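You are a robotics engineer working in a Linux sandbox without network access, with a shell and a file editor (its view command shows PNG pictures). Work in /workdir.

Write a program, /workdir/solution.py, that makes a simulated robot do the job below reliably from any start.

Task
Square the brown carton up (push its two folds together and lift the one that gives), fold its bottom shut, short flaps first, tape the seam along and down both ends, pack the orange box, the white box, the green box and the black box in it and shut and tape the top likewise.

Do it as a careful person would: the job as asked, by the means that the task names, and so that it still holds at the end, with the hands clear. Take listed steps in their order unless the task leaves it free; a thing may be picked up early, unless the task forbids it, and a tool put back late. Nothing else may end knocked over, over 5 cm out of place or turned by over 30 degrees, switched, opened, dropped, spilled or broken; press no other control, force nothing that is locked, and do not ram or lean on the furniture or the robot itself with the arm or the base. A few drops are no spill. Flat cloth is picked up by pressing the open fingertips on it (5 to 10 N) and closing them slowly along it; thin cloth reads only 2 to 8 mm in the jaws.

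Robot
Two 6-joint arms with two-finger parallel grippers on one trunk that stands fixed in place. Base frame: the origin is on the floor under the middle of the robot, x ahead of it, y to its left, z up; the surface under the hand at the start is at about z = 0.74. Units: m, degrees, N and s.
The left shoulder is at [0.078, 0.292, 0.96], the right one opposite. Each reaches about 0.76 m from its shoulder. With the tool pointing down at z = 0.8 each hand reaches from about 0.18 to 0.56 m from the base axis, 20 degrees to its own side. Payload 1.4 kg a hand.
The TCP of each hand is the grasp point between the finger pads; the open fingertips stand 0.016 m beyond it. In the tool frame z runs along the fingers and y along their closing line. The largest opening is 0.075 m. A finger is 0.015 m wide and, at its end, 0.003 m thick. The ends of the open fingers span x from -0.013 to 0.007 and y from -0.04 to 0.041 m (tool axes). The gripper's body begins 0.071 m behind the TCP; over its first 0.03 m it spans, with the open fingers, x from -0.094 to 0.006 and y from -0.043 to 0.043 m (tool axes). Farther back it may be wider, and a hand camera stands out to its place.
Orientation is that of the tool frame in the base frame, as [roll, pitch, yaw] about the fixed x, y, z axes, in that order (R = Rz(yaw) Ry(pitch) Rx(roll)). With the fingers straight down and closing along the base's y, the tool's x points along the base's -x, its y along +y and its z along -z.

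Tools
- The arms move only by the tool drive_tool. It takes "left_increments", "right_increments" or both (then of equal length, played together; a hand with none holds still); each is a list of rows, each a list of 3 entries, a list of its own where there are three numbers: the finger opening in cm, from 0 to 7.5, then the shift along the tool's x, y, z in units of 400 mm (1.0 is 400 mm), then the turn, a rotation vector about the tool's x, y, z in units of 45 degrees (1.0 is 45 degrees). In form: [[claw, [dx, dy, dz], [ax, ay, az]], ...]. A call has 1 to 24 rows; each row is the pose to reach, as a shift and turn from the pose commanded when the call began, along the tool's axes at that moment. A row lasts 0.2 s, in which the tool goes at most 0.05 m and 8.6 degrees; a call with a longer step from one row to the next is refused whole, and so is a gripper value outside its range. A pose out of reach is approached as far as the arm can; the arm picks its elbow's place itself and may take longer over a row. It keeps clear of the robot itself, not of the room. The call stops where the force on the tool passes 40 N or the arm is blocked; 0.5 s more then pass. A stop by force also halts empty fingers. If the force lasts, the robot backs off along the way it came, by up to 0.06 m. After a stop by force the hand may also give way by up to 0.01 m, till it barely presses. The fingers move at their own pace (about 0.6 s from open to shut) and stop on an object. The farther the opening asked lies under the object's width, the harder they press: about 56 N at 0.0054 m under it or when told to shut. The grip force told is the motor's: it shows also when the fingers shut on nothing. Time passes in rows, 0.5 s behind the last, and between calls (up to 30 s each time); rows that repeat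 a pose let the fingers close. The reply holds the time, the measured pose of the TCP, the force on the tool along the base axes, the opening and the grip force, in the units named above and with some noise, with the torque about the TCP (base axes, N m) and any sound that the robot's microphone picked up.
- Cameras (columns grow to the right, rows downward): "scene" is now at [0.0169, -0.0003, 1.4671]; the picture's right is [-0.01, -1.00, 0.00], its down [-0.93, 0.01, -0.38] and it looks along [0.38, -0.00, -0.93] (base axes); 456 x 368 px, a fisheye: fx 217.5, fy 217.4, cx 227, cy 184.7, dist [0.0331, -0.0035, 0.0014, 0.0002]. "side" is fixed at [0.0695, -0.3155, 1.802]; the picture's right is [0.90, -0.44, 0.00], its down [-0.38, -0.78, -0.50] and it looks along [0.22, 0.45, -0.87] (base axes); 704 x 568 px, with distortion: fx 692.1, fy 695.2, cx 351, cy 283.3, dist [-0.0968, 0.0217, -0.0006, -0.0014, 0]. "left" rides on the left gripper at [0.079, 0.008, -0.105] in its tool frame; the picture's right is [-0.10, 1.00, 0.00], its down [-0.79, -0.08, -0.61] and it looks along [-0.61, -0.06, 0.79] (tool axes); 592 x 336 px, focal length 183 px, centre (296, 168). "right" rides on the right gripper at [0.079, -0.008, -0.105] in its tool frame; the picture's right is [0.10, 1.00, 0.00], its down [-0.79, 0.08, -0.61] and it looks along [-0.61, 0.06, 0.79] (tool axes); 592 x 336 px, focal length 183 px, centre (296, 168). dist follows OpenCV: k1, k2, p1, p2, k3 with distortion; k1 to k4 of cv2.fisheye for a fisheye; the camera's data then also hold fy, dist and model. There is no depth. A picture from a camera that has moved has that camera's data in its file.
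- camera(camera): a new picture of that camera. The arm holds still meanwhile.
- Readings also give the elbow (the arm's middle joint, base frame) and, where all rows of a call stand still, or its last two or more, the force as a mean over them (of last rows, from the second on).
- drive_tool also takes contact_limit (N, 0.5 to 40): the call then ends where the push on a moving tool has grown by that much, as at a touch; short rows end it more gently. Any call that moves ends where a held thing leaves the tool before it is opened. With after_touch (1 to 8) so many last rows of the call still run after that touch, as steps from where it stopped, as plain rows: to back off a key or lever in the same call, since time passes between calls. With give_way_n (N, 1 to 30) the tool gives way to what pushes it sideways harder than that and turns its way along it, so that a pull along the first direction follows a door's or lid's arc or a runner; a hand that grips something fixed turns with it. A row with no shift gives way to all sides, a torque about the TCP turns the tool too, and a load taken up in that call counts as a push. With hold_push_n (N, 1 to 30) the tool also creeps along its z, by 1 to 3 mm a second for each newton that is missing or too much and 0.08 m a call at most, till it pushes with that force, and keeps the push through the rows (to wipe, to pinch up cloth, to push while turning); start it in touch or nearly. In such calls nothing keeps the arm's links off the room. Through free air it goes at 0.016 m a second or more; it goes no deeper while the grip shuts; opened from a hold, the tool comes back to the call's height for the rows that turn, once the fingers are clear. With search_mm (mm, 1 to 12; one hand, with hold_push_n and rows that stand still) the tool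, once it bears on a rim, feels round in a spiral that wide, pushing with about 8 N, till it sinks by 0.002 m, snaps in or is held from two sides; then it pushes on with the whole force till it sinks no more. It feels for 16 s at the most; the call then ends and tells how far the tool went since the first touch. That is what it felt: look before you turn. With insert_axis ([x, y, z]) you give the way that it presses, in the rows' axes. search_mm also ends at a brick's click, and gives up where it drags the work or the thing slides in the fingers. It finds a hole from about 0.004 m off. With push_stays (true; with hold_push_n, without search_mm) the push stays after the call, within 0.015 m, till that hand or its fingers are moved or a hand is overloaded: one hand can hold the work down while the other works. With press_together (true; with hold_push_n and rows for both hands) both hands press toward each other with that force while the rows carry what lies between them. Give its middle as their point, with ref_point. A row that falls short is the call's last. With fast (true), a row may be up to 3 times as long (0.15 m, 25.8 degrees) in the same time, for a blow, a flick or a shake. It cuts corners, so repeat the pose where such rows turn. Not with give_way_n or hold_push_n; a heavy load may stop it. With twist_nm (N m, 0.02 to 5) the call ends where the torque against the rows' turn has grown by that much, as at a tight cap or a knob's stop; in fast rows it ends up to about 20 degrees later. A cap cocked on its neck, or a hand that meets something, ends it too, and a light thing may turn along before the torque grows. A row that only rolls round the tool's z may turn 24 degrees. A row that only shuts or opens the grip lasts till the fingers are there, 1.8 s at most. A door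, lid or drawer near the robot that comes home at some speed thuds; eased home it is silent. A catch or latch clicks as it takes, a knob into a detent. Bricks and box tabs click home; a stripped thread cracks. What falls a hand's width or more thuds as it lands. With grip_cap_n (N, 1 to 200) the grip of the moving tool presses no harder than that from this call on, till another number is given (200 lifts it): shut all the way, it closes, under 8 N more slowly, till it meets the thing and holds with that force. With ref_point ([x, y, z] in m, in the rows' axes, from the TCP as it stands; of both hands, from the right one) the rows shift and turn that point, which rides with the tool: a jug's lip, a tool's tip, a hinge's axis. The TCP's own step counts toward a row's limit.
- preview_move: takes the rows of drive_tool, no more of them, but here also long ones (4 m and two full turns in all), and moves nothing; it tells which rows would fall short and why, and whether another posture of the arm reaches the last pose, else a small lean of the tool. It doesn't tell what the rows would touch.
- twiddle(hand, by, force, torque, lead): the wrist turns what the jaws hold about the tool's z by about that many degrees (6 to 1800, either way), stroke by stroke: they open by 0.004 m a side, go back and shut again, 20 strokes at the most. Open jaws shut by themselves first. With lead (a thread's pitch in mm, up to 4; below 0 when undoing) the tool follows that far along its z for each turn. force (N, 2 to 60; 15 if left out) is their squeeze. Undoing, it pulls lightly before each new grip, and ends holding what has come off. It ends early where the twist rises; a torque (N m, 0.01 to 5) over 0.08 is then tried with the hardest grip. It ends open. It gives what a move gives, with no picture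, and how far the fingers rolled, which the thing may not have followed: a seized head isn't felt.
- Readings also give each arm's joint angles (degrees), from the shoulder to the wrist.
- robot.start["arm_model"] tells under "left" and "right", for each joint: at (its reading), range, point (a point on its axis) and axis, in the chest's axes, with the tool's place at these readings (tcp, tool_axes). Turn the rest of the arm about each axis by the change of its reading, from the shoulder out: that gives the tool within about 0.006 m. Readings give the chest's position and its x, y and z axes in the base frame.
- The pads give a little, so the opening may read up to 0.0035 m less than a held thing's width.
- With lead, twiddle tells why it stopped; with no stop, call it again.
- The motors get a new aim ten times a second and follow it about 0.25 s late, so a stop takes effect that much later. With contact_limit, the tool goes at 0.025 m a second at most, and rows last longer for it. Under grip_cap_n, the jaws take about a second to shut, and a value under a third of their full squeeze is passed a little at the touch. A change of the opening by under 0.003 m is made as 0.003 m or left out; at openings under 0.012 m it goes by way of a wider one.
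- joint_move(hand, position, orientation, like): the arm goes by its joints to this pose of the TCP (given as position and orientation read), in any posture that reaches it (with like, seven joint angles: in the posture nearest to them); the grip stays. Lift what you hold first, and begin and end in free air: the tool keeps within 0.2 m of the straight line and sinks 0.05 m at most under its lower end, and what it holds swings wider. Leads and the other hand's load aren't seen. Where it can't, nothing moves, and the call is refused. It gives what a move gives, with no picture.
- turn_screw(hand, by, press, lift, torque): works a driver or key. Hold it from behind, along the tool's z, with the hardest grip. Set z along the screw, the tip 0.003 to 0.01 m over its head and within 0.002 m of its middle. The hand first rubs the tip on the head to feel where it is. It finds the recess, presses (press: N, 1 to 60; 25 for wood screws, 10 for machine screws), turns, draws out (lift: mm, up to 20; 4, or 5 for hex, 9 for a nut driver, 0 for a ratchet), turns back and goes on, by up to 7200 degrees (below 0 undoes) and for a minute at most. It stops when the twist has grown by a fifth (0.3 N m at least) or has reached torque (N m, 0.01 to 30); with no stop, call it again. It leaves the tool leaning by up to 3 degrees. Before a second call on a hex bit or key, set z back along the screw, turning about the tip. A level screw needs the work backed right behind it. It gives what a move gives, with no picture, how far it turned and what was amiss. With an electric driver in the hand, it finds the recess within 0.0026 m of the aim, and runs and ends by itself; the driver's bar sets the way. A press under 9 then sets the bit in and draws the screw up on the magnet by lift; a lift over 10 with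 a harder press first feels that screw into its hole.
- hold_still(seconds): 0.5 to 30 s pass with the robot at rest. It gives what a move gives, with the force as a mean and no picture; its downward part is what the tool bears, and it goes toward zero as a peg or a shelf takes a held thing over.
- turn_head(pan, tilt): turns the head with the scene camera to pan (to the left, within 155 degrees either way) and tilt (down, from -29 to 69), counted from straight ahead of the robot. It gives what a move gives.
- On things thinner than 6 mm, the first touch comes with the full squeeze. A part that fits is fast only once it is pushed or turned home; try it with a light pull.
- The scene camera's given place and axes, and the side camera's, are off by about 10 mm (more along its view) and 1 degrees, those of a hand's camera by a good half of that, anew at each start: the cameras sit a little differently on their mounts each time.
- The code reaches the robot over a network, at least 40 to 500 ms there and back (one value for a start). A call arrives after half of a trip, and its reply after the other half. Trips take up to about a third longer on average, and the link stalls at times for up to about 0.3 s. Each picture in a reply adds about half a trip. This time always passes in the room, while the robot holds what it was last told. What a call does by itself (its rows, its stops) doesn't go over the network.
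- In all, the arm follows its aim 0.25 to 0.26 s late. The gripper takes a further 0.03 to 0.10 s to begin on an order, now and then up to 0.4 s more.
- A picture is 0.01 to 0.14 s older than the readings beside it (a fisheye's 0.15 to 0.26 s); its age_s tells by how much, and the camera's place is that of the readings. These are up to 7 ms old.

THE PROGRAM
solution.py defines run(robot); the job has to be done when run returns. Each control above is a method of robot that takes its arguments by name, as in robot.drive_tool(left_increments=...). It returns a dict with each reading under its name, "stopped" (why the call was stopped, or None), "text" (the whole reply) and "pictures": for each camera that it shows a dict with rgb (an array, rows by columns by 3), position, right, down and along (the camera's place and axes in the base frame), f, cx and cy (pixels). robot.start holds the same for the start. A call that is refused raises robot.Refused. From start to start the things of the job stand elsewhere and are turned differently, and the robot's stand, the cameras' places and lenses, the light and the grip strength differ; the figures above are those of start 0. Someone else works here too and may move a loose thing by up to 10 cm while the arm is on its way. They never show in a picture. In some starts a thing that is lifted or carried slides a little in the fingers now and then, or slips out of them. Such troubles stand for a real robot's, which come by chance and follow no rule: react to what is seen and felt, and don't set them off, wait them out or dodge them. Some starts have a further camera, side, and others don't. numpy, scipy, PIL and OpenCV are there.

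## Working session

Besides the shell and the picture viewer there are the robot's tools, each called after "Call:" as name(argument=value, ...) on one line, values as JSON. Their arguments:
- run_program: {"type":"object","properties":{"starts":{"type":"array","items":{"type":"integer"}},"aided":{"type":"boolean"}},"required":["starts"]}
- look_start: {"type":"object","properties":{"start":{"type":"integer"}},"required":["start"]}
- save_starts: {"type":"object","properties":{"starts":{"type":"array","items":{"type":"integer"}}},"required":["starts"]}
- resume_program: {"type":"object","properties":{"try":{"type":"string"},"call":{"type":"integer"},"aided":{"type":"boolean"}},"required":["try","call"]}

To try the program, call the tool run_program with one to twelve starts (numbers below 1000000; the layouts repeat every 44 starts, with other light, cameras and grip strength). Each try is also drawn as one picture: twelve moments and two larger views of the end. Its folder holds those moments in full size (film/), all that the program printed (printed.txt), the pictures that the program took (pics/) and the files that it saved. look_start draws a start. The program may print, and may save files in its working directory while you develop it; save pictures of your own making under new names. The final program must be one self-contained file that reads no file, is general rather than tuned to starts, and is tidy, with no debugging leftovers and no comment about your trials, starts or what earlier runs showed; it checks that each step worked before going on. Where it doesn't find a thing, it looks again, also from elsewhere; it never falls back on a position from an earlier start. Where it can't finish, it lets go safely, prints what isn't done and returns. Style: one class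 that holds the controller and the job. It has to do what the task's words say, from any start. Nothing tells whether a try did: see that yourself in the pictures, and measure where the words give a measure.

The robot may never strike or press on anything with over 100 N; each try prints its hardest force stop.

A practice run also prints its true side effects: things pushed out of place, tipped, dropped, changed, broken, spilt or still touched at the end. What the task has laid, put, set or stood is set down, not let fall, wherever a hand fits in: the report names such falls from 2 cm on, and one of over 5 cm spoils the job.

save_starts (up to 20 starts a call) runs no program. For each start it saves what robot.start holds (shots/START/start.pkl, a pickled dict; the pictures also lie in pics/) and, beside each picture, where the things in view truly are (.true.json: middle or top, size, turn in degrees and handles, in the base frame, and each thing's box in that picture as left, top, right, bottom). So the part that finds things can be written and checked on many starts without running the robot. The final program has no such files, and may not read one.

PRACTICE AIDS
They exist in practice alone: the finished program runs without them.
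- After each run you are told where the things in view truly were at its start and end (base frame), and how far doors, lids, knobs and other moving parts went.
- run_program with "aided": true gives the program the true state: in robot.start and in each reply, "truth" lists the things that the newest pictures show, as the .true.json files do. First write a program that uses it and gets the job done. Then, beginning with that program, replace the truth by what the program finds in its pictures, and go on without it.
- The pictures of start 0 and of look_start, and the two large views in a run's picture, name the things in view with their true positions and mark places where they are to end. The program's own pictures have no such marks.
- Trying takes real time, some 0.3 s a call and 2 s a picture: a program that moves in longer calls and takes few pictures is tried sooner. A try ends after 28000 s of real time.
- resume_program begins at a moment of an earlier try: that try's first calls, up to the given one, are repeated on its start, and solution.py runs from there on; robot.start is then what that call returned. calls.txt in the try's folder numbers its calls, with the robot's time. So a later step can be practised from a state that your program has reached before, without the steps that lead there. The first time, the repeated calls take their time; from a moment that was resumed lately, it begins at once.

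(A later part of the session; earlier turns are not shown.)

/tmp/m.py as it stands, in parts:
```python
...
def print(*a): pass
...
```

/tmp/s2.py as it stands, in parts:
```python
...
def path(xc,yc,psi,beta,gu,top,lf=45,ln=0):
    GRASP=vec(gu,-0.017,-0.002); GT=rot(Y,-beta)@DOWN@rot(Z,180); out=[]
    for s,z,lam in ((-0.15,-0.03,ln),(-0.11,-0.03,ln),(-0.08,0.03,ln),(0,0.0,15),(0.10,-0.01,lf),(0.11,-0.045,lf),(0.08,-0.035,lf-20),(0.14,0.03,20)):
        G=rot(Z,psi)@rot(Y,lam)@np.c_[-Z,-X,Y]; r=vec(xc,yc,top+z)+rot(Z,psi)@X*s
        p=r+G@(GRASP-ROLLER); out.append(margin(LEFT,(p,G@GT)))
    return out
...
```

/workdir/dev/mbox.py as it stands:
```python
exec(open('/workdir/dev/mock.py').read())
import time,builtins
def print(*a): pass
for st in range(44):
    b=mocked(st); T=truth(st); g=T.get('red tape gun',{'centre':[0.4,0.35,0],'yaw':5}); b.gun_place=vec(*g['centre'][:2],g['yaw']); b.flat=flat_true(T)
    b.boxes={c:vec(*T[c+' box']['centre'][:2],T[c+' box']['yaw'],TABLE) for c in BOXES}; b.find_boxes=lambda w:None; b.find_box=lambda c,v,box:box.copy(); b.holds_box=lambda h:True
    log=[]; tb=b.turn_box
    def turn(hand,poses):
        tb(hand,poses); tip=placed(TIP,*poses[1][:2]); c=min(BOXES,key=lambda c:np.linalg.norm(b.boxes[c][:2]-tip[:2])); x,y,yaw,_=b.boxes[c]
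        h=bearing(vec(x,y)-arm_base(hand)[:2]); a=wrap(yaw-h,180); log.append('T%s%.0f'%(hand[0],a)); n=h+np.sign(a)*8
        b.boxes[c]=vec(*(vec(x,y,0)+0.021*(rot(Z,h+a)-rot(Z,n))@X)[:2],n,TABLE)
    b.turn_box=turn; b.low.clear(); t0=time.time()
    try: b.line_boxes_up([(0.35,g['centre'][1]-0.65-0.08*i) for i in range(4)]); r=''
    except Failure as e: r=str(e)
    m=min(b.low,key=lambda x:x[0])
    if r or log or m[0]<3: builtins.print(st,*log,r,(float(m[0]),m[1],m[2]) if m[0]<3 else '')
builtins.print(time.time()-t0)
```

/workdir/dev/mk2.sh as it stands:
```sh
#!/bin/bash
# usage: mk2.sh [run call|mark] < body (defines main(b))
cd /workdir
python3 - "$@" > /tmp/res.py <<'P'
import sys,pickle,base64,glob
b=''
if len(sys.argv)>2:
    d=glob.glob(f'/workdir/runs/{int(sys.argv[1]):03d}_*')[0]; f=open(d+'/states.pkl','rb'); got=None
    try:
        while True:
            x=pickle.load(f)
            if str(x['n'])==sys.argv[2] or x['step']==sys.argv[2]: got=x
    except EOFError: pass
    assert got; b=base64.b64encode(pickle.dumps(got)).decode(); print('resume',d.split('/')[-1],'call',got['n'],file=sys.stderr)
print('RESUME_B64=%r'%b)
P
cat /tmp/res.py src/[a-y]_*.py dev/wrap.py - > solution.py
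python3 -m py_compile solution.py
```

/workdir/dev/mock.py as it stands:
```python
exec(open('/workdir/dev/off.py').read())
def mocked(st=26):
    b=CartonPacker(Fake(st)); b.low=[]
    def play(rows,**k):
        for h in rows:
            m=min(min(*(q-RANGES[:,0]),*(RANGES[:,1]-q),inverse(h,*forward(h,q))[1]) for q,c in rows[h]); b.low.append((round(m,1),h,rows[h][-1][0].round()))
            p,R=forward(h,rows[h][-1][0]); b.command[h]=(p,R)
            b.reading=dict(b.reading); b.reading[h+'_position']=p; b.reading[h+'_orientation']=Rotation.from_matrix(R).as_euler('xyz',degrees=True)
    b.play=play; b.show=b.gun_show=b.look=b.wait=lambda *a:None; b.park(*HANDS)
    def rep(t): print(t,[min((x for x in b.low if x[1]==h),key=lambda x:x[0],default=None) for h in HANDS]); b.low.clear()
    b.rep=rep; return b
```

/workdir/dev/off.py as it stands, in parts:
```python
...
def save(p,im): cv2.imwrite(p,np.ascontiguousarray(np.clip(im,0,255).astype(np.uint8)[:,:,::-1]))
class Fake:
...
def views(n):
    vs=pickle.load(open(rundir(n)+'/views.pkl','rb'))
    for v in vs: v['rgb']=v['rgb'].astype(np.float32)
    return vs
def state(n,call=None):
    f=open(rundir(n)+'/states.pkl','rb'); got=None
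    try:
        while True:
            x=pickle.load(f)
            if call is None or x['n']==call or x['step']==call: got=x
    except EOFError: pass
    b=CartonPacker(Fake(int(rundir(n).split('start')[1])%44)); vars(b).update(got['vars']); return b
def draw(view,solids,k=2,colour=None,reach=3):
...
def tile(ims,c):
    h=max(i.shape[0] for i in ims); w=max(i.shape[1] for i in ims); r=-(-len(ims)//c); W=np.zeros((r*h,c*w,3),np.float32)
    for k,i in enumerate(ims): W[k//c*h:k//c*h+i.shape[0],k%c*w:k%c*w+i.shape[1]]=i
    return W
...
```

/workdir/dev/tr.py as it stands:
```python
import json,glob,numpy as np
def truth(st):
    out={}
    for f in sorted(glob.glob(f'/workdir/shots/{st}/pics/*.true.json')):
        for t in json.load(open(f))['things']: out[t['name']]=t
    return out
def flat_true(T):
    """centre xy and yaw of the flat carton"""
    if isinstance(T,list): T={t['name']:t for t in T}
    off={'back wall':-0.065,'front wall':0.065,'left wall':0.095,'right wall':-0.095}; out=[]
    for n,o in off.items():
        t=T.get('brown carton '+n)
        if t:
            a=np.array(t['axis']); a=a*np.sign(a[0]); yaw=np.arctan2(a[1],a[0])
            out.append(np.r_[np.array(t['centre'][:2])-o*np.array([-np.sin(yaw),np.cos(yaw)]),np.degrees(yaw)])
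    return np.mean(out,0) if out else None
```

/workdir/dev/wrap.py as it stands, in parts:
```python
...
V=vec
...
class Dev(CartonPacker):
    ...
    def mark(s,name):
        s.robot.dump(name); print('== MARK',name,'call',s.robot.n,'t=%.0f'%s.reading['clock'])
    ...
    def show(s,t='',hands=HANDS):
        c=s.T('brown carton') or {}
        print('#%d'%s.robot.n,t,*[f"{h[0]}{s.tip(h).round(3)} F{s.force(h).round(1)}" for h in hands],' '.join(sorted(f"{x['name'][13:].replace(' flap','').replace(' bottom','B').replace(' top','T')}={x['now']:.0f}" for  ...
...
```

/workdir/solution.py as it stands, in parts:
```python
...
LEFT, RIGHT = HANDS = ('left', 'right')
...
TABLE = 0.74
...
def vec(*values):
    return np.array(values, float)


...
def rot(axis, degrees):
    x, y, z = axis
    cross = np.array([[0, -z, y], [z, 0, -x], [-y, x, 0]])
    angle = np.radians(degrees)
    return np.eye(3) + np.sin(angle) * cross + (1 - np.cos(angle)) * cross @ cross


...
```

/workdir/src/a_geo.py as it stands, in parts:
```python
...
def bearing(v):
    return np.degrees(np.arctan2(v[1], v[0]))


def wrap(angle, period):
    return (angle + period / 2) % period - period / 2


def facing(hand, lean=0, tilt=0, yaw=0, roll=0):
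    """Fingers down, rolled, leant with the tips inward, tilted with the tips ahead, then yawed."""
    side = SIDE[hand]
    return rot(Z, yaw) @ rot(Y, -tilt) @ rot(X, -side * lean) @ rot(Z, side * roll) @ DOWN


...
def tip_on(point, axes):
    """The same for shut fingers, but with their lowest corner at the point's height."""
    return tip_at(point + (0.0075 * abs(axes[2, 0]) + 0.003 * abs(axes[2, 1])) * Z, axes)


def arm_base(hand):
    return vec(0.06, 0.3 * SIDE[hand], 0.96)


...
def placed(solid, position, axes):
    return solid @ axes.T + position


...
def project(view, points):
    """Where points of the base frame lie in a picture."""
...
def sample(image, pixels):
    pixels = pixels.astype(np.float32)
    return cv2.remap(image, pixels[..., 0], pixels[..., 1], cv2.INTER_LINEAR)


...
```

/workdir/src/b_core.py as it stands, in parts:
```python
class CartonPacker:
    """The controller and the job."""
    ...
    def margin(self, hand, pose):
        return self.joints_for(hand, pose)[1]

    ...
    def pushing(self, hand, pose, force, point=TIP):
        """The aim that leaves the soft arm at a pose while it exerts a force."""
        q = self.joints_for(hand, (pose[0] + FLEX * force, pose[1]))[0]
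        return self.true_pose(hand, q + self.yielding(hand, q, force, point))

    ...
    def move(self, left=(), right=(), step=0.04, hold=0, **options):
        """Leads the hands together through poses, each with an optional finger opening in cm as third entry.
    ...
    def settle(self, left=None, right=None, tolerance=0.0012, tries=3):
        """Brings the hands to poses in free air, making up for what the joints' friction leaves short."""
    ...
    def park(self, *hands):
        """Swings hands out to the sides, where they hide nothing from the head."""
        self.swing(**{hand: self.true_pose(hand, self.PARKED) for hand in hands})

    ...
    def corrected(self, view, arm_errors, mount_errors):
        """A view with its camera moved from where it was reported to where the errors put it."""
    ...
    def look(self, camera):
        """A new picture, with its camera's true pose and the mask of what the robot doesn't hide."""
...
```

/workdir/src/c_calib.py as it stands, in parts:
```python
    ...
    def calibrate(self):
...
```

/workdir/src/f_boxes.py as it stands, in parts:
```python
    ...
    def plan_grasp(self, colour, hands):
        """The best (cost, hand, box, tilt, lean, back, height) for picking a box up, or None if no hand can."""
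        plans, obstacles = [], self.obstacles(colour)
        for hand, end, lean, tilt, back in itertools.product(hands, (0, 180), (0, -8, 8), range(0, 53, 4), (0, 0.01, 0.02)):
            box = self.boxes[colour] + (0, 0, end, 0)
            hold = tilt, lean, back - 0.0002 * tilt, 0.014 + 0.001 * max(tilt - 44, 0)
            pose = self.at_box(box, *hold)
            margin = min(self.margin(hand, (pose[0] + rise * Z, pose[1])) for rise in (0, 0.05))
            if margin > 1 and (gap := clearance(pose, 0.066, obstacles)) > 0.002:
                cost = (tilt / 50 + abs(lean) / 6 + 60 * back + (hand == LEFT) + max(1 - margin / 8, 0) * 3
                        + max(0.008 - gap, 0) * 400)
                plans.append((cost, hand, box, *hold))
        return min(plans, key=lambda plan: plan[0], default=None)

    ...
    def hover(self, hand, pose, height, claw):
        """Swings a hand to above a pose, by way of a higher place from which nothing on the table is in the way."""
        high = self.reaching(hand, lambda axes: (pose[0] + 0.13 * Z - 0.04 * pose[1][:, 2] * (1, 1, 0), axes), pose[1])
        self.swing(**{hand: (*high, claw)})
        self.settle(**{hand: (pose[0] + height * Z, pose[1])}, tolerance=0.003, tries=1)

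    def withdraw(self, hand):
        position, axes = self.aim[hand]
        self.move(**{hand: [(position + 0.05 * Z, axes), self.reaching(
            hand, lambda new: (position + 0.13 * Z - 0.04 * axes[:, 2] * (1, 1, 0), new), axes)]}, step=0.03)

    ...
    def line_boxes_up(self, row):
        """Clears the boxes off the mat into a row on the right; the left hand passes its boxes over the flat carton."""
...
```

View /workdir/v/a.png

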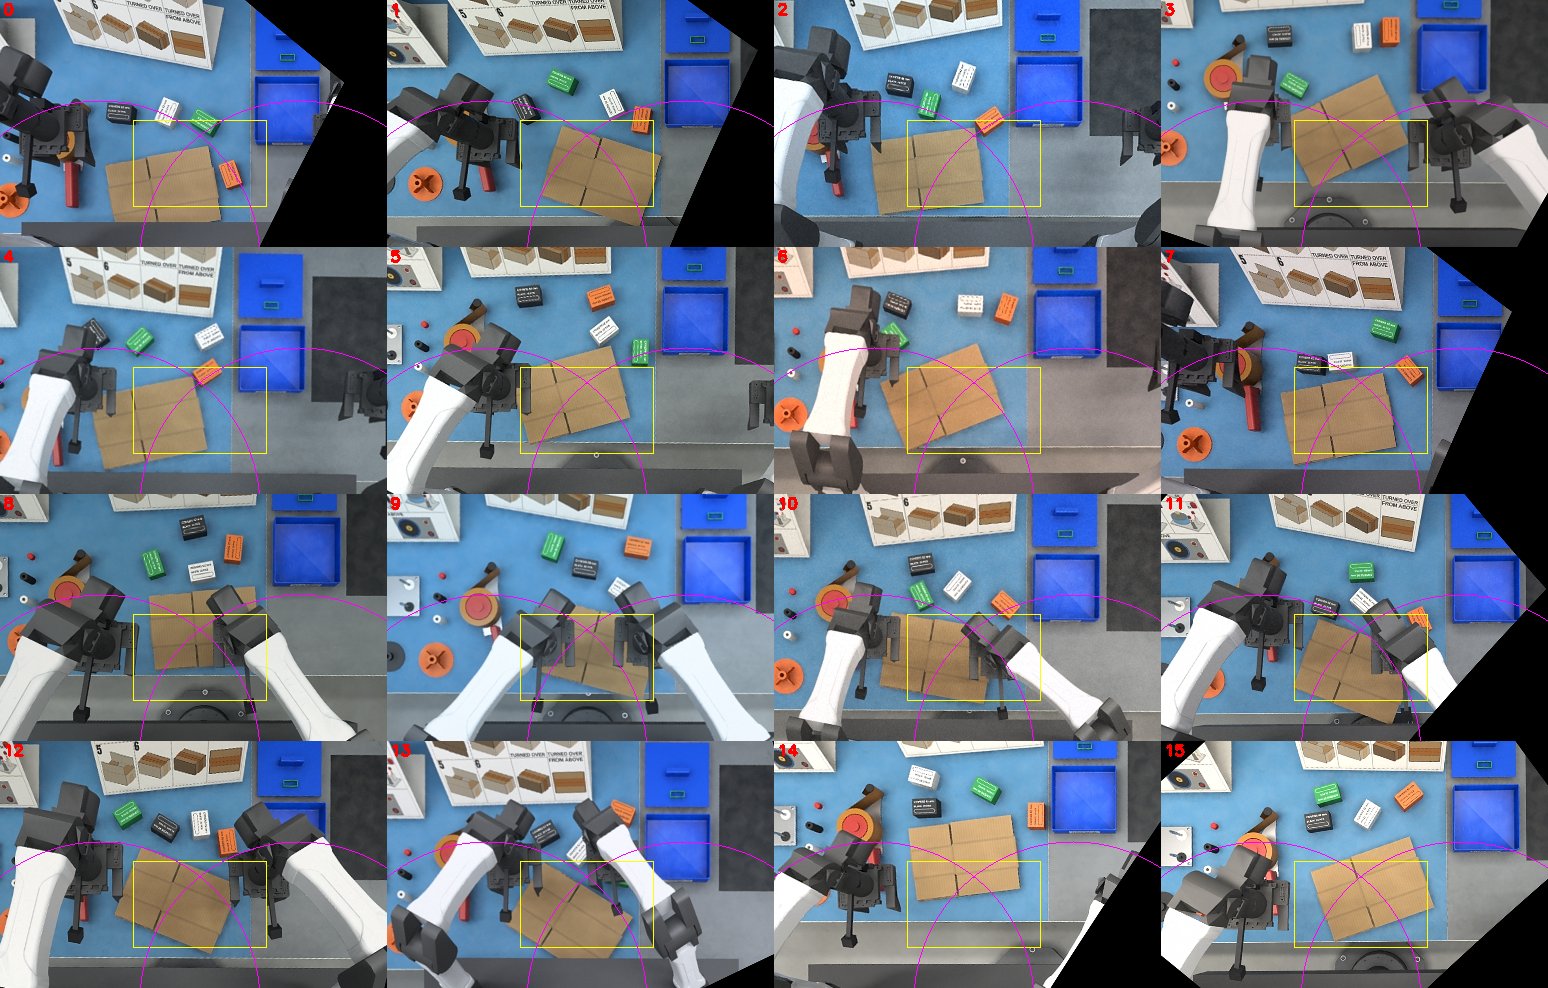

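```bash
cd /workdir; python3 - <<'E'
exec(open('/workdir/dev/off.py').read())
for st in range(44):
    T=truth(st)
    for c in BOXES:
        t=T.get(c+' box')
        if not t: print(st,c,'missing'); continue
        p=vec(*t['centre'][:2]); d={h:np.linalg.norm(p-arm_base(h)[:2]) for h in HANDS}
        if min(d.values())>0.665: print(st,c,p,round(t['yaw']),[(h[0],round(d[h],3),round(wrap(t['yaw']-bearing(p-arm_base(h)[:2]),180))) for h in HANDS])
    if flat_true(T) is None: print(st,'no flat')
E
```

```text
3 orange [ 0.729 -0.091] -178 [('l', np.float64(0.775), 32), ('r', np.float64(0.701), -15)]
3 white [ 0.713 -0.01 ] -176 [('l', np.float64(0.723), 29), ('r', np.float64(0.714), -20)]
8 black [0.722 0.007] -77 [('l', np.float64(0.724), -53), ('r', np.float64(0.73), 78)]
14 white [0.718 0.158] 74 [('l', np.float64(0.673), 86), ('r', np.float64(0.802), 39)]
14 green [ 0.68  -0.028] 61 [('l', np.float64(0.701), 89), ('r', np.float64(0.677), 37)]
18 orange [0.672 0.033] 121 [('l', np.float64(0.668), -35), ('r', np.float64(0.697), -88)]
19 white [ 0.716 -0.071] -32 [('l', np.float64(0.754), -3), ('r', np.float64(0.695), -51)]
19 black [0.728 0.13 ] -80 [('l', np.float64(0.689), -66), ('r', np.float64(0.794), 67)]
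22 white [0.729 0.012] -117 [('l', np.float64(0.728), 86), ('r', np.float64(0.738), 38)]
28 green [ 0.725 -0.193] -75 [('l', np.float64(0.828), -38), ('r', np.float64(0.674), -84)]
29 green [0.699 0.01 ] 171 [('l', np.float64(0.702), 15), ('r', np.float64(0.71), -35)]
29 black [0.721 0.099] -102 [('l', np.float64(0.691), -85), ('r', np.float64(0.772), 47)]
34 white [ 0.688 -0.002] -67 [('l', np.float64(0.697), -41), ('r', np.float64(0.695), 88)]
37 no flat
39 white [0.669 0.004] 67 [('l', np.float64(0.677), -87), ('r', np.float64(0.681), 40)]
```

```bash
cd /workdir; cat dev/last.sh; cat > /tmp/body.py <<'E'
def tb(b,c):
    t=b.T(c+' box'); return V(*t['centre'][:2],t['yaw'],round(t['centre'][2]-0.017,3))
def main(b):
    b.calibrate(); b.mark('calibrated')
    print(b.T('white box'))
    for c,h,tilt,roll,N,off in (('white',RIGHT,45,0,4,0),('white',RIGHT,45,0,10,0),('black',LEFT,55,-90,5,0.01)):
        b.look('scene'); p=tb(b,c); print(c,p)
        hd=bearing(p[:2]-arm_base(h)[:2]); ax=facing(h,0,tilt,hd,roll); u=rot(Z,hd)@X
        P=V(*p[:2],TABLE+0.034)-off*u
        def at(d,z,F=0*Z): return (*b.pushing(h,tip_on(P-d*u+z*Z,ax),F),0)
        print('margin',b.margin(h,at(0,0.04)),b.margin(h,at(0,0)))
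        b.hover(h,at(0,0),0.04,0); b.settle(**{h:at(0,0.012)})
        b.move(**{h:[at(0,0),at(0,0,-N*Z)]},step=0.005,hold=1); b.show('press',[h])
        for d in (0.0,0.01,0.02,0.03):
            b.move(**{h:at(d,0,-N*Z-0.8*N*u)},step=0.005,hold=1); b.show(tb(b,c),[h])
        b.withdraw(h); b.park(h)
    b.look('scene'); print([tb(b,c) for c in BOXES])
E
dev/mk2.sh < /tmp/body.py
```

```text
#!/bin/bash
cd /workdir/runs; cd $(ls -d [0-8]* | tail -1); pwd; cut -c1-${1:-260} log.txt; tail -5 printed.txt; ls pics | grep png | grep -v ^000 | tail -${2:-12} | tr '\n' ' '; tail -1 calls.txt
```

Call:
run_program(starts=[8], aided=true)

```text
start 8: the program ran to its end; ended at 147 s after 82 calls; force stops 0; side effects: none; picture: runs/053_start8/film.png
truly, at the start (base frame, m): orange box middle [0.659, -0.11, 0.757], turned -6.0 degrees; brown carton inside top [0.384, 0.034, 0.808], turned -85.0 degrees; white box middle [0.591, -0.018, 0.757], turned -79.0 degrees; green box middle [0.614, 0.122, 0.757], turned -162.0 degrees; black box middle [0.722, 0.007, 0.757], turned -77.0 degrees; brown carton back bottom flap middle [0.356, -0.099, 0.75], turned to 0.0 degrees (shut 90.0, open 0.0); brown carton back wall middle [0.435, -0.092, 0.75], turned to 178.0 degrees (shut 90.0, open 0.0); brown carton front bottom flap middle [0.345, 0.031, 0.742], turned to 0.0 degrees (shut 90.0, open 0.0); brown carton left bottom flap middle [0.346, 0.061, 0.748], turned to 0.0 degrees (shut 90.0, open 0.0); brown carton back top flap middle [0.513, -0.085, 0.75], turned to 0.0 degrees (shut 90.0, open 0.0); brown carton left wall middle [0.421, 0.068, 0.748], turned to 2.0 degrees (shut 90.0, open 0.0); brown carton front top flap middle [0.502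, 0.045, 0.742], turned to 0.0 degrees (shut 90.0, open 0.0); brown carton left top flap middle [0.495, 0.074, 0.748], turned to 0.0 degrees (shut 90.0, open 0.0); red tape gun middle [0.482, 0.339, 0.769], turned 12.0 degrees; blue case middle [0.65, -0.322, 0.761], turned -90.0 degrees; roll hub middle [0.39, 0.505, 0.756], turned -90.0 degrees
truly, at the end (base frame, m): brown carton middle [0.412, 0.032, 0.742], turned -89.0 degrees; orange box middle [0.659, -0.11, 0.757], turned -6.0 degrees; brown carton inside top [0.372, 0.032, 0.809], turned -89.0 degrees; white box middle [0.569, -0.026, 0.764], turned -76.0 degrees; green box middle [0.614, 0.122, 0.757], turned -162.0 degrees; black box middle [0.721, 0.007, 0.757], turned -77.0 degrees; roll hub middle [0.39, 0.505, 0.756], turned -90.0 degrees; clamp disc middle [0.4, 0.645, 0.747], turned -90.0 degrees; white guide roller middle [0.505, 0.485, 0.762], turned -90.0 degrees; guard film roll middle [0.39, 0.785, 0.755], turned -90.0 degrees; red tape gun middle [0.482, 0.339, 0.769], turned 12.0 degrees
truly, parts that move: brown carton back bottom flap turns from 90 (shut) to 0 (open) degrees: 0 at the start, 0 to 0 on the way, 0 at the end; brown carton back wall turns from 90 (shut) to 0 (open) degrees: 178 at the start, 178 to 178 on the way, 178 at the end; brown carton front bottom flap turns from 90 (shut) to 0 (open) degrees: 0 at the start, 0 to 0.1 on the way, 0.1 at the end; brown carton left bottom flap turns from 90 (shut) to 0 (open) degrees: 0 at the start, 0 to 0 on the way, -0 at the end; brown carton back top flap turns from 90 (shut) to 0 (open) degrees: 0 at the start, 0 to 0.8 on the way, 0.7 at the end; brown carton left wall turns from 90 (shut) to 0 (open) degrees: 2 at the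 start, 2 to 2 on the way, 2 at the end; brown carton front top flap turns from 90 (shut) to 0 (open) degrees: 0 at the start, 0 to 0.3 on the way, 0.3 at the end; brown carton left top flap turns from 90 (shut) to 0 (open) degrees: 0 at the start, 0 to 0 on the way, 0 at the end
```

```bash
cd /workdir; cut -c1-220 $(ls -d runs/0* | tail -1)/log.txt
```

```text
== MARK calibrated call 34 t=63
{'name': 'white box', 'centre': [0.591, -0.018, 0.757], 'size': [0.072, 0.048, 0.034], 'yaw': -79.0, 'tilt': 0, 'foot_top_z': [0.74, 0.774]}
white [  0.591  -0.018 -79.      0.74 ]
margin 69.27154545463927 64.90664662333859
#43 press r[ 0.588 -0.02   0.779] F[-2.9 -1.7  6.9]  [0.423, 0.038, 0.742] -85.0 0
#44 [  0.591  -0.018 -79.      0.74 ] r[ 0.587 -0.02   0.778] F[1.6 2.  8.5]  [0.423, 0.038, 0.742] -85.0 0
#45 [  0.589  -0.019 -79.      0.742] r[ 0.583 -0.021  0.78 ] F[4.4 2.4 6.1]  [0.423, 0.038, 0.742] -85.0 0
#46 [  0.583  -0.02  -79.      0.748] r[ 0.573 -0.025  0.781] F[ 1.4  2.1 10. ]  [0.423, 0.038, 0.742] -85.0 0
#47 [  0.591  -0.019 -79.      0.74 ] r[ 0.54  -0.044  0.759] F[0.7 0.3 1. ]  [0.423, 0.038, 0.742] -85.0 0
white [  0.591  -0.019 -79.      0.74 ]
margin 69.37142744255318 64.99960847007513
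#58 press r[ 0.587 -0.021  0.776] F[-3.1 -1.1 17.8]  [0.423, 0.038, 0.742] -85.0 0
#59 [  0.591  -0.019 -79.      0.74 ] r[ 0.581 -0.024  0.773] F[ 6.1  3.6 14. ]  [0.423, 0.038, 0.742] -85.0 0
#60 [  0.586  -0.02  -79.      0.745] r[ 0.573 -0.026  0.773] F[ 3.2  2.7 17.3]  [0.423, 0.038, 0.742] -85.0 0
#61 [  0.569  -0.026 -76.      0.747] r[ 0.537 -0.041  0.753] F[ 2.4  1.9 11.2]  [0.423, 0.038, 0.742] -85.0 0
#62 [  0.569  -0.026 -76.      0.747] r[ 0.535 -0.043  0.754] F[5.2 5.3 7.7]  [0.422, 0.037, 0.742] -86.0 0
black [  0.722   0.007 -77.      0.74 ]
margin 35.464833344847534 35.49058897105674
#74 press l[0.711 0.012 0.774] F[ 0.1 -0.7  5.5]  [0.412, 0.032, 0.742] -89.0 0
#75 [  0.722   0.007 -77.      0.74 ] l[0.709 0.013 0.772] F[ 1.4 -0.1  5.7]  [0.412, 0.032, 0.742] -89.0 0
#76 [  0.721   0.007 -77.      0.741] l[0.701 0.017 0.772] F[ 4.9 -3.   5.4]  [0.412, 0.032, 0.742] -89.0 0
#77 [  0.721   0.007 -77.      0.74 ] l[0.692 0.023 0.772] F[ 2.7 -0.9  6.9]  [0.412, 0.032, 0.742] -89.0 0
#78 [  0.721   0.007 -77.      0.74 ] l[0.678 0.026 0.765] F[ 5.5 -2.5  8.5]  [0.412, 0.032, 0.742] -89.0 0
[array([ 0.659, -0.11 , -6.   ,  0.74 ]), array([  0.569,  -0.026, -76.   ,   0.747]), array([   0.614,    0.122, -162.   ,    0.74 ]), array([  0.721,   0.007, -77.   ,   0.74 ])]
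```

```bash
cd /workdir
sed -i 's/range(0, 53, 4), (0, 0.01, 0.02))/range(0, 53, 4), (0, 0.012, 0.024, 0.034))/' src/f_boxes.py
sed -i 's/for st in range(44):/for st in (list(map(int,sys.argv[1:])) or range(44)):/; s/b.flat=flat_true(T)$/b.flat=flat_true(T) if flat_true(T) is not None else vec(0.3,0.05,0)/' dev/mbox.py; time python3 dev/mbox.py
```

```text
3 Tl-80 Tr-20  (0.0, 'right', array([  8.,  17., 175., -60.,  96.,   6.]))
5 Tl-71  
6 Tl75 Tl-66  
8 the black box is out of reach 
9  (1.7, 'right', array([  6.,  79.,  23.,  49.,  44., -58.]))
14 Tl-73 Tl86  
15 Tl-55  (1.8, 'right', array([ 24.,  78.,  23.,  50., 136.,  60.]))
18 Tl-80  
19 Tr-84 Tr-51 Tl-66  
20 Tr-82 Tl-88  
22 the white box is out of reach 
26  (2.6, 'left', array([ 33.,  79.,  25.,  26.,  69., -24.]))
27 Tl-84 Tl-84  
28 Tr-84  
29 Tr81 the black box is out of reach 
30 Tl-69  
34 Tl83  
37 Tr-66 Tl-69  
38 Tl-76  
39 Tl-69  
3.170210361480713
real	1m58.961s
user	1m58.235s
sys	0m0.172s
```

```bash
cd /workdir; cat > dev/lib3.py <<'E'
def tb(b,c):
    t=b.T(c+' box')
    return None if t is None else V(*t['centre'][:2],t['yaw'],round(t['centre'][2]-0.017,3))
def aided_boxes(b):
    def find_boxes(waiting):
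        b.look('scene')
        for c in waiting:
            b.boxes[c]=tb(b,c); b.boxes[c][3]=TABLE if b.boxes[c][3]<0.745 else TABLE+FLAT[2]
            if b.T(c+' box')['tilt']: print('   tilt',c,b.T(c+' box'))
    def find_box(c,views,box):
        p=tb(b,c); p[3]=box[3]; return p
    Dev.find_boxes=staticmethod(find_boxes); Dev.find_box=staticmethod(find_box)
E
cat dev/lib3.py - > /tmp/body.py <<'E'
def main(b):
    aided_boxes(b); x,n=b.calibrate(); b.mark('calibrated'); b.flat=x[:3]; b.boxes={}
    g=b.T('red tape gun'); b.gun_place=V(*g['centre'][:2],g['yaw']); tote=b.T('blue case')['centre']; print(tote,b.gun_place)
    b.line_boxes_up([(np.clip(tote[0]-0.24,0.34,0.42),tote[1]+0.0-0.08*i) for i in range(4)]); b.mark('lined')
    b.look('scene'); print(*[tb(b,c)-b.boxes[c] for c in BOXES])
E
dev/mk2.sh < /tmp/body.py; python3 - <<'E'
import sys; sys.path.insert(0,'/workdir/dev')
from tr import *
for st in range(0,44,3):
    T=truth(st); print(st,T.get('blue case',{}).get('centre'),T.get('blue case',{}).get('size'),T.get('red tape gun',{}).get('centre'),T.get('roll hub',{}).get('centre'))
E
```

```text
0 [0.5, -0.272, 0.761] [0.19, 0.19, 0.042] None None
3 None None [0.544, 0.373, 0.769] [0.39, 0.555, 0.756]
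6 None None [0.447, 0.386, 0.769] None
9 None None [0.454, 0.295, 0.769] [0.34, 0.455, 0.756]
12 [0.55, -0.272, 0.761] [0.19, 0.19, 0.042] [0.45, 0.365, 0.769] None
15 None None [0.47, 0.283, 0.769] [0.34, 0.455, 0.756]
18 [0.6, -0.272, 0.761] [0.19, 0.19, 0.042] [0.453, 0.385, 0.769] None
21 None None [0.459, 0.329, 0.769] None
24 None None [0.437, 0.377, 0.769] None
27 None None [0.586, 0.325, 0.769] [0.39, 0.505, 0.756]
30 None None [0.434, 0.343, 0.769] [0.34, 0.505, 0.756]
33 None None [0.409, 0.329, 0.769] None
36 None None [0.497, 0.44, 0.769] None
39 None None [0.455, 0.323, 0.769] None
42 None None [0.463, 0.38, 0.769] None
```

```bash
cd /workdir; sed -i 's/np.clip(tote\[0\]-0.24,0.34,0.42),tote\[1\]+0.0-0.08\*i/np.clip(tote[0]-0.17,0.33,0.42),tote[1]-0.03-0.08*i/' /tmp/body.py; dev/mk2.sh < /tmp/body.py
```

```text
(no output)
```

Call:
run_program(starts=[26,20], aided=true)

```text
start 26: the program ran to its end; ended at 72 s after 34 calls; force stops 0; side effects: none; picture: runs/054_start26/film.png
truly, at the start (base frame, m): orange box middle [0.62, -0.148, 0.757], turned 109.0 degrees; brown carton inside top [0.333, 0.078, 0.808], turned -89.0 degrees; white box middle [0.574, 0.067, 0.757], turned -93.0 degrees; green box middle [0.615, 0.157, 0.757], turned -96.0 degrees; black box middle [0.54, 0.18, 0.757], turned -93.0 degrees; brown carton back bottom flap middle [0.295, -0.052, 0.75], turned to 0.0 degrees (shut 90.0, open 0.0); brown carton back wall middle [0.374, -0.051, 0.75], turned to 178.0 degrees (shut 90.0, open 0.0); brown carton front bottom flap middle [0.294, 0.078, 0.742], turned to 0.0 degrees (shut 90.0, open 0.0); brown carton left bottom flap middle [0.298, 0.108, 0.748], turned to 0.0 degrees (shut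 90.0, open 0.0); red tape gun middle [0.409, 0.329, 0.769], turned 10.0 degrees; brown carton back top flap middle [0.453, -0.051, 0.75], turned to 0.0 degrees (shut 90.0, open 0.0); brown carton left wall middle [0.373, 0.109, 0.748], turned to 2.0 degrees (shut 90.0, open 0.0); brown carton left top flap middle [0.447, 0.109, 0.748], turned to 0.0 degrees (shut 90.0, open 0.0); brown carton front top flap middle [0.452, 0.079, 0.742], turned to 0.0 degrees (shut 90.0, open 0.0); white guide roller middle [0.405, 0.485, 0.762], turned -90.0 degrees; roll hub middle [0.29, 0.505, 0.756], turned -90.0 degrees
truly, at the end (base frame, m): brown carton middle [0.373, 0.078, 0.742], turned -89.0 degrees; orange box middle [0.62, -0.148, 0.757], turned 109.0 degrees; brown carton inside top [0.333, 0.078, 0.808], turned -89.0 degrees; white box middle [0.574, 0.067, 0.757], turned -93.0 degrees; green box middle [0.615, 0.157, 0.757], turned -96.0 degrees; black box middle [0.54, 0.18, 0.757], turned -93.0 degrees; roll hub middle [0.29, 0.505, 0.756], turned -90.0 degrees; clamp disc middle [0.3, 0.645, 0.747], turned -90.0 degrees; white guide roller middle [0.405, 0.485, 0.762], turned -90.0 degrees; guard film roll middle [0.29, 0.785, 0.755], turned -90.0 degrees; black guide roller middle [0.47, 0.485, 0.762], turned -90.0 degrees; red tape gun middle [0.409, 0.329, 0.769], turned 10.0 degrees
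truly, parts that move: brown carton back bottom flap turns from 90 (shut) to 0 (open) degrees: 0 at the start, 0 to 0 on the way, 0 at the end; brown carton back wall turns from 90 (shut) to 0 (open) degrees: 178 at the start, 178 to 178 on the way, 178 at the end; brown carton front bottom flap turns from 90 (shut) to 0 (open) degrees: 0 at the start, 0 to 0 on the way, 0 at the end; brown carton left bottom flap turns from 90 (shut) to 0 (open) degrees: 0 at the start, 0 to 0 on the way, 0 at the end; brown carton back top flap turns from 90 (shut) to 0 (open) degrees: 0 at the start, 0 to 0 on the way, 0 at the end; brown carton left wall turns from 90 (shut) to 0 (open) degrees: 2 at the start, 2 to 2 on the way, 2 at the end; brown carton left top flap turns from 90 (shut) to 0 (open) degrees: 0 at the start, 0 to 0 on the way, 0 at the end; brown carton front top flap turns from 90 (shut) to 0 (open) degrees: 0 at the start, 0 to 0 on the way, 0 at the end

start 20: the program ran to its end; ended at 69 s after 34 calls; force stops 0; side effects: none; picture: runs/054_start20/film.png
truly, at the start (base frame, m): orange box middle [0.637, -0.157, 0.757], turned 112.0 degrees; brown carton inside top [0.365, 0.135, 0.808], turned -90.0 degrees; white box middle [0.625, -0.034, 0.757], turned 42.0 degrees; green box middle [0.574, 0.142, 0.757], turned -17.0 degrees; black box middle [0.676, 0.178, 0.757], turned 81.0 degrees; brown carton left bottom flap middle [0.33, 0.165, 0.748], turned to 0.0 degrees (shut 90.0, open 0.0); brown carton front bottom flap middle [0.326, 0.135, 0.742], turned to 0.0 degrees (shut 90.0, open 0.0); brown carton left wall middle [0.405, 0.165, 0.748], turned to 2.0 degrees (shut 90.0, open 0.0); brown carton back bottom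 flap middle [0.326, 0.005, 0.75], turned to 0.0 degrees (shut 90.0, open 0.0); brown carton back wall middle [0.405, 0.005, 0.75], turned to 178.0 degrees (shut 90.0, open 0.0); brown carton right bottom flap middle [0.33, -0.025, 0.744], turned to -0.0 degrees (shut 90.0, open 0.0); brown carton left top flap middle [0.48, 0.165, 0.748], turned to 0.0 degrees (shut 90.0, open 0.0); brown carton front top flap middle [0.484, 0.135, 0.742], turned to 0.0 degrees (shut 90.0, open 0.0); brown carton right wall middle [0.405, -0.025, 0.744], turned to 2.0 degrees (shut 90.0, open 0.0); brown carton back top flap middle [0.484, 0.005, 0.75], turned to 0.0 degrees (shut 90.0, open 0.0); blue case middle [0.6, -0.322, 0.761], turned -90.0 degrees
truly, at the end (base frame, m): brown carton middle [0.405, 0.135, 0.742], turned -90.0 degrees; orange box middle [0.637, -0.157, 0.757], turned 112.0 degrees; brown carton inside top [0.365, 0.135, 0.808], turned -90.0 degrees; white box middle [0.625, -0.034, 0.757], turned 42.0 degrees; green box middle [0.574, 0.142, 0.757], turned -17.0 degrees; black box middle [0.676, 0.178, 0.757], turned 81.0 degrees; roll hub middle [0.34, 0.505, 0.756], turned -90.0 degrees; clamp disc middle [0.35, 0.645, 0.747], turned -90.0 degrees; white guide roller middle [0.455, 0.485, 0.762], turned -90.0 degrees; guard film roll middle [0.34, 0.785, 0.755], turned -90.0 degrees; black guide roller middle [0.52, 0.485, 0.762], turned -90.0 degrees
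truly, parts that move: brown carton left bottom flap turns from 90 (shut) to 0 (open) degrees: 0 at the start, 0 to 0 on the way, 0 at the end; brown carton front bottom flap turns from 90 (shut) to 0 (open) degrees: 0 at the start, 0 to 0 on the way, 0 at the end; brown carton left wall turns from 90 (shut) to 0 (open) degrees: 2 at the start, 2 to 2 on the way, 2 at the end; brown carton back bottom flap turns from 90 (shut) to 0 (open) degrees: 0 at the start, 0 to 0 on the way, 0 at the end; brown carton back wall turns from 90 (shut) to 0 (open) degrees: 178 at the start, 178 to 178 on the way, 178 at the end; brown carton right bottom flap turns from 90 (shut) to 0 (open) degrees: -0 at the start, -0 to -0 on the way, -0 at the end; brown carton left top flap turns from 90 (shut) to 0 (open) degrees: 0 at the start, 0 to 0 on the way, 0 at the end; brown carton front top flap turns from 90 (shut) to 0 (open) degrees: 0 at the start, 0 to 0 on the way, 0 at the end
```

```bash
cd /workdir; for d in $(ls -d runs/0* | tail -2); do echo $d; cut -c1-220 $d/log.txt; done
```

```text
runs/054_start20
== MARK calibrated call 34 t=69
Traceback (most recent call last):
  File "solution.py", line 1196, in run
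    try: main(b)
         ~~~~^^^
  File "solution.py", line 1214, in main
    g=b.T('red tape gun'); b.gun_place=V(*g['centre'][:2],g['yaw']); tote=b.T('blue case')['centre']; print(tote,b.gun_place)
                                          ~^^^^^^^^^^
TypeError: 'NoneType' object is not subscriptable

runs/054_start26
== MARK calibrated call 34 t=71
Traceback (most recent call last):
  File "solution.py", line 1196, in run
    try: main(b)
         ~~~~^^^
  File "solution.py", line 1214, in main
    g=b.T('red tape gun'); b.gun_place=V(*g['centre'][:2],g['yaw']); tote=b.T('blue case')['centre']; print(tote,b.gun_place)
                                                                          ~~~~~~~~~~~~~~~~^^^^^^^^^^
TypeError: 'NoneType' object is not subscriptable
```

```bash
cd /workdir; python3 - <<'E'
exec(open('/workdir/dev/off.py').read())
ims=[]
for r in ((53,8),(54,20),(54,26)):
    b=state(r); v=[v for v in views(r) if v['camera']=='scene'][1]; v=b.corrected(v,None,b.mount_errors['scene'])
    ims.append(draw(v,None,k=1.5))
    g=np.dstack([*np.meshgrid(np.arange(0.85,0.1,-0.0022),np.arange(0.7,-0.8,-0.0022),indexing='ij')]); g=np.dstack([g,np.full(g.shape[:2],TABLE)])
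    ims.append(sample(v['rgb'],project(v,g)))
save('v/a.png',np.vstack([tile(ims[0::2],3)[:380],tile(ims[1::2],3)[:,:2052] if False else np.pad(tile(ims[1::2],3),((0,0),(0,2052-tile(ims[1::2],3).shape[1]),(0,0)))]))
E
```

```text
(no output)
```

View /workdir/v/a.png

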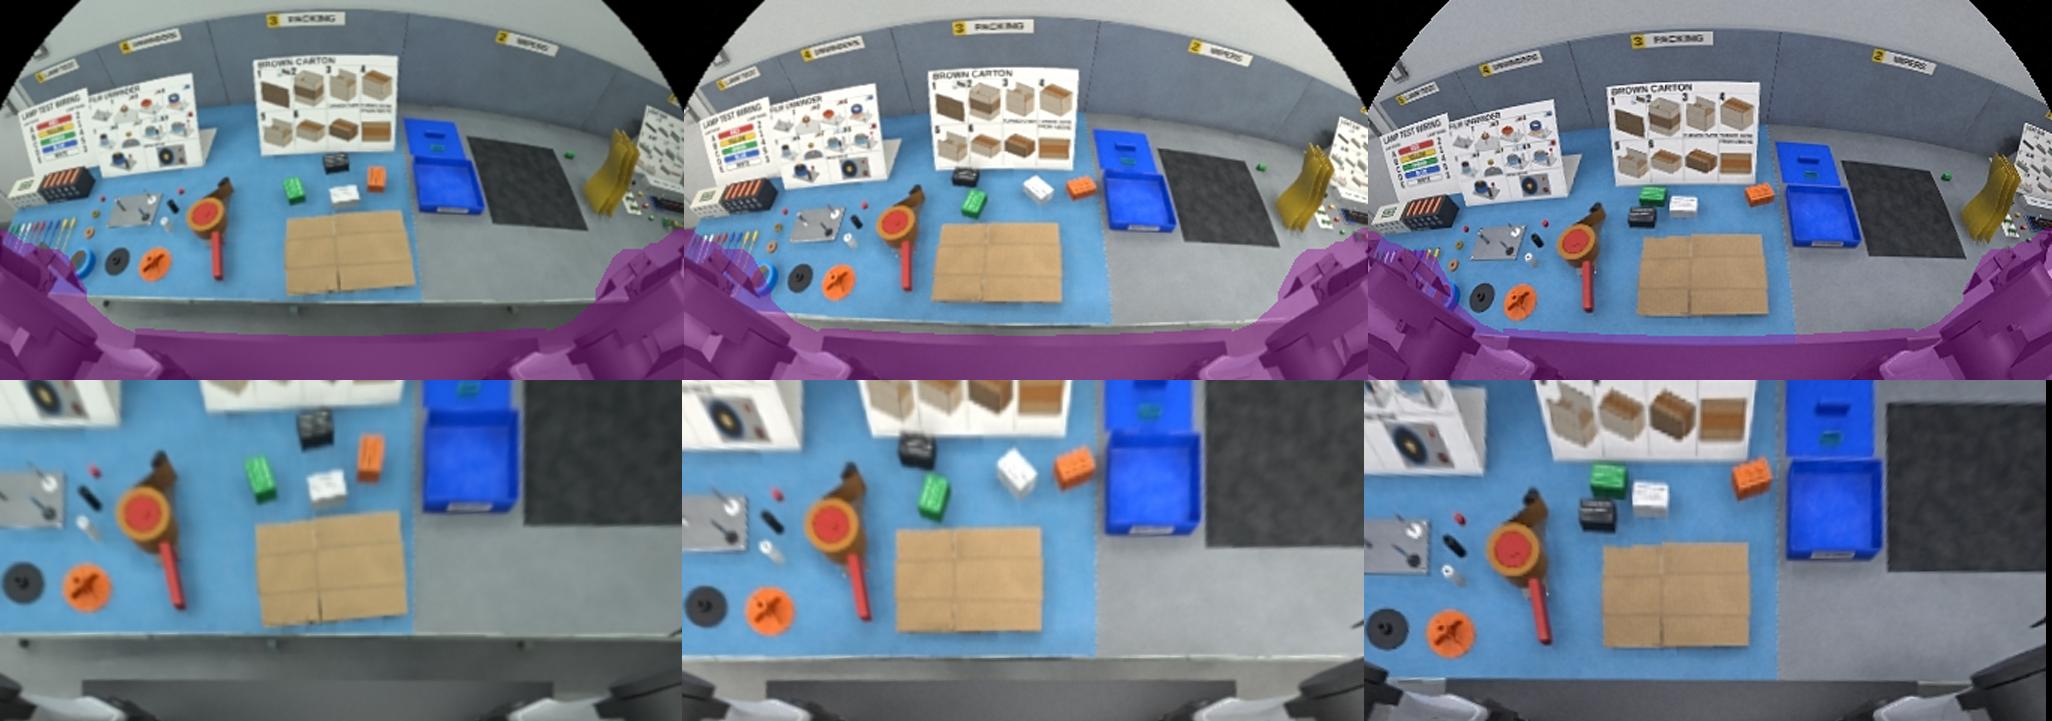

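```bash
cd /workdir; cat > dev/col2.py <<'E'
exec(open('/workdir/dev/off.py').read())
def matcol(rgb):
    l=np.log(rgb+3.0); m=(l[...,0]-l[...,1]<-0.2)&(l[...,1]-l[...,2]<-0.05)&(l[...,1]-l[...,2]>-0.45)&(rgb.max(-1)>70)
    return np.median(rgb[m],0),m.mean()
if __name__=='__main__':
  M={c:[] for c in ('scene','left','right')}; S={}
  for st in range(44):
    b=CartonPacker(Fake(st)); T=truth(st)
    for cam in M:
        v=b.look(cam); m,share=matcol(v['rgb'][v['clear']>0])
        if share>0.08: M[cam].append(m)
        else: continue
        if cam=='scene':
          pts={c:np.array([placed(vec(a,e,0.017),vec(*T[c+' box']['centre']),rot(Z,T[c+' box']['yaw'])) for a in (-0.015,0,0.015) for e in (-0.008,0.008)]) for c in BOXES}
          pts['grey']=np.array([vec(0.36,y,0.74) for y in (-0.35,-0.4,-0.45)])
          for c,p in pts.items():
            px=project(v,p)[None]
            if sample(v['clear'],px).all(): S.setdefault(c,[]).append(np.median(sample(v['rgb'],px)[0],0)/m*(90,150,195))
  for cam in M:
    m=np.array(M[cam]); print(cam,len(m),'min',m.min(0),'med',np.median(m,0),'max',m.max(0),'logratio',np.percentile(-np.diff(np.log(m)),(0,50,100),axis=0).T.round(2).tolist())
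  for c,m in S.items():
    m=np.array(m); print(c,len(m),'med',np.median(m,0).round(),'bright',np.percentile(m.max(1),(0,10,50,90,100)).round(),np.percentile(-np.diff(np.log(m+3)),(0,10,50,90,100),axis=0).T.round(2).tolist())
E
python3 dev/col2.py
```

```text
scene 1 min [ 88.  135.  162.5] med [ 88.  135.  162.5] max [ 88.  135.  162.5] logratio [[-0.43, -0.43, -0.43], [-0.19, -0.19, -0.19]]
left 44 min [ 69. 116. 148.] med [ 94.5 145.5 184.5] max [148. 222. 254.] logratio [[-0.52, -0.43, -0.37], [-0.28, -0.23, -0.13]]
right 42 min [ 79. 121. 153.] med [ 93. 145. 184.] max [149. 223. 254.] logratio [[-0.53, -0.44, -0.37], [-0.29, -0.24, -0.13]]
orange 1 med [235. 152.  95.] bright [235. 235. 235. 235. 235.] [[0.43, 0.43, 0.43, 0.43, 0.43], [0.46, 0.46, 0.46, 0.46, 0.46]]
white 1 med [238. 264. 277.] bright [277. 277. 277. 277. 277.] [[-0.1, -0.1, -0.1, -0.1, -0.1], [-0.05, -0.05, -0.05, -0.05, -0.05]]
green 1 med [110. 194. 139.] bright [194. 194. 194. 194. 194.] [[-0.56, -0.56, -0.56, -0.56, -0.56], [0.33, 0.33, 0.33, 0.33, 0.33]]
black 1 med [106. 121. 129.] bright [129. 129. 129. 129. 129.] [[-0.13, -0.13, -0.13, -0.13, -0.13], [-0.07, -0.07, -0.07, -0.07, -0.07]]
grey 1 med [150. 165. 172.] bright [172. 172. 172. 172. 172.] [[-0.09, -0.09, -0.09, -0.09, -0.09], [-0.04, -0.04, -0.04, -0.04, -0.04]]
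```

```bash
cd /workdir; sed -i 's/share>0.08/share>(0.015 if cam=="scene" else 0.08)/' dev/col2.py; python3 dev/col2.py
```

```text
scene 44 min [ 70. 111. 139.] med [ 93. 142. 181.] max [128. 205. 253.] logratio [[-0.49, -0.44, -0.33], [-0.3, -0.23, -0.17]]
left 44 min [ 69. 116. 148.] med [ 94.5 145.5 184.5] max [148. 222. 254.] logratio [[-0.52, -0.43, -0.37], [-0.28, -0.23, -0.13]]
right 42 min [ 79. 121. 153.] med [ 93. 145. 184.] max [149. 223. 254.] logratio [[-0.53, -0.44, -0.37], [-0.29, -0.24, -0.13]]
orange 26 med [209. 138.  82.] bright [139. 166. 209. 234. 240.] [[-0.07, 0.12, 0.42, 0.52, 0.6], [-0.09, 0.11, 0.48, 0.63, 0.67]]
white 40 med [224. 249. 254.] bright [192. 226. 254. 273. 280.] [[-0.29, -0.15, -0.09, -0.07, -0.05], [-0.17, -0.08, -0.03, -0.0, 0.01]]
green 33 med [ 94. 200. 143.] bright [145. 174. 200. 214. 233.] [[-1.07, -0.82, -0.74, -0.65, -0.56], [-0.07, 0.23, 0.34, 0.42, 0.51]]
grey 25 med [123. 138. 146.] bright [120. 128. 146. 161. 172.] [[-0.15, -0.14, -0.11, -0.1, -0.09], [-0.08, -0.07, -0.06, -0.04, -0.04]]
black 18 med [ 89. 105. 115.] bright [ 86.  93. 115. 147. 169.] [[-0.35, -0.3, -0.14, -0.11, -0.1], [-0.2, -0.16, -0.06, -0.04, -0.04]]
```

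```bash
cd /workdir; python3 - <<'E'
exec(open('/workdir/dev/col2.py').read().split("if __name__")[0])
for r in ((53,8),(54,20),(54,26)):
    for cam in ('scene','left','right'):
        print(r,cam,[int(matcol(v['rgb'][v['clear']>0])[0][1]) for v in views(r) if v['camera']==cam])
r=(54,20); vs=views(r)
save('v/a.png',tile([draw(v,None,k=1) for v in vs if v['camera']!='scene'][1::2][:6],3))
E
```

```text
(53, 8) scene [150, 150, 150, 150, 151, 151]
(53, 8) left [135, 153, 147, 158, 153, 134, 137]
(53, 8) right [174, 159, 146, 156, 146, 160, 166]
(54, 20) scene [156, 156]
(54, 20) left [143, 146, 150, 145, 140, 134, 145]
(54, 20) right [134, 139, 125, 150, 133, 148, 156]
(54, 26) scene [136, 135]
(54, 26) left [131, 125, 122, 136, 127, 123, 135]
(54, 26) right [138, 138, 115, 130, 110, 120, 124]
```

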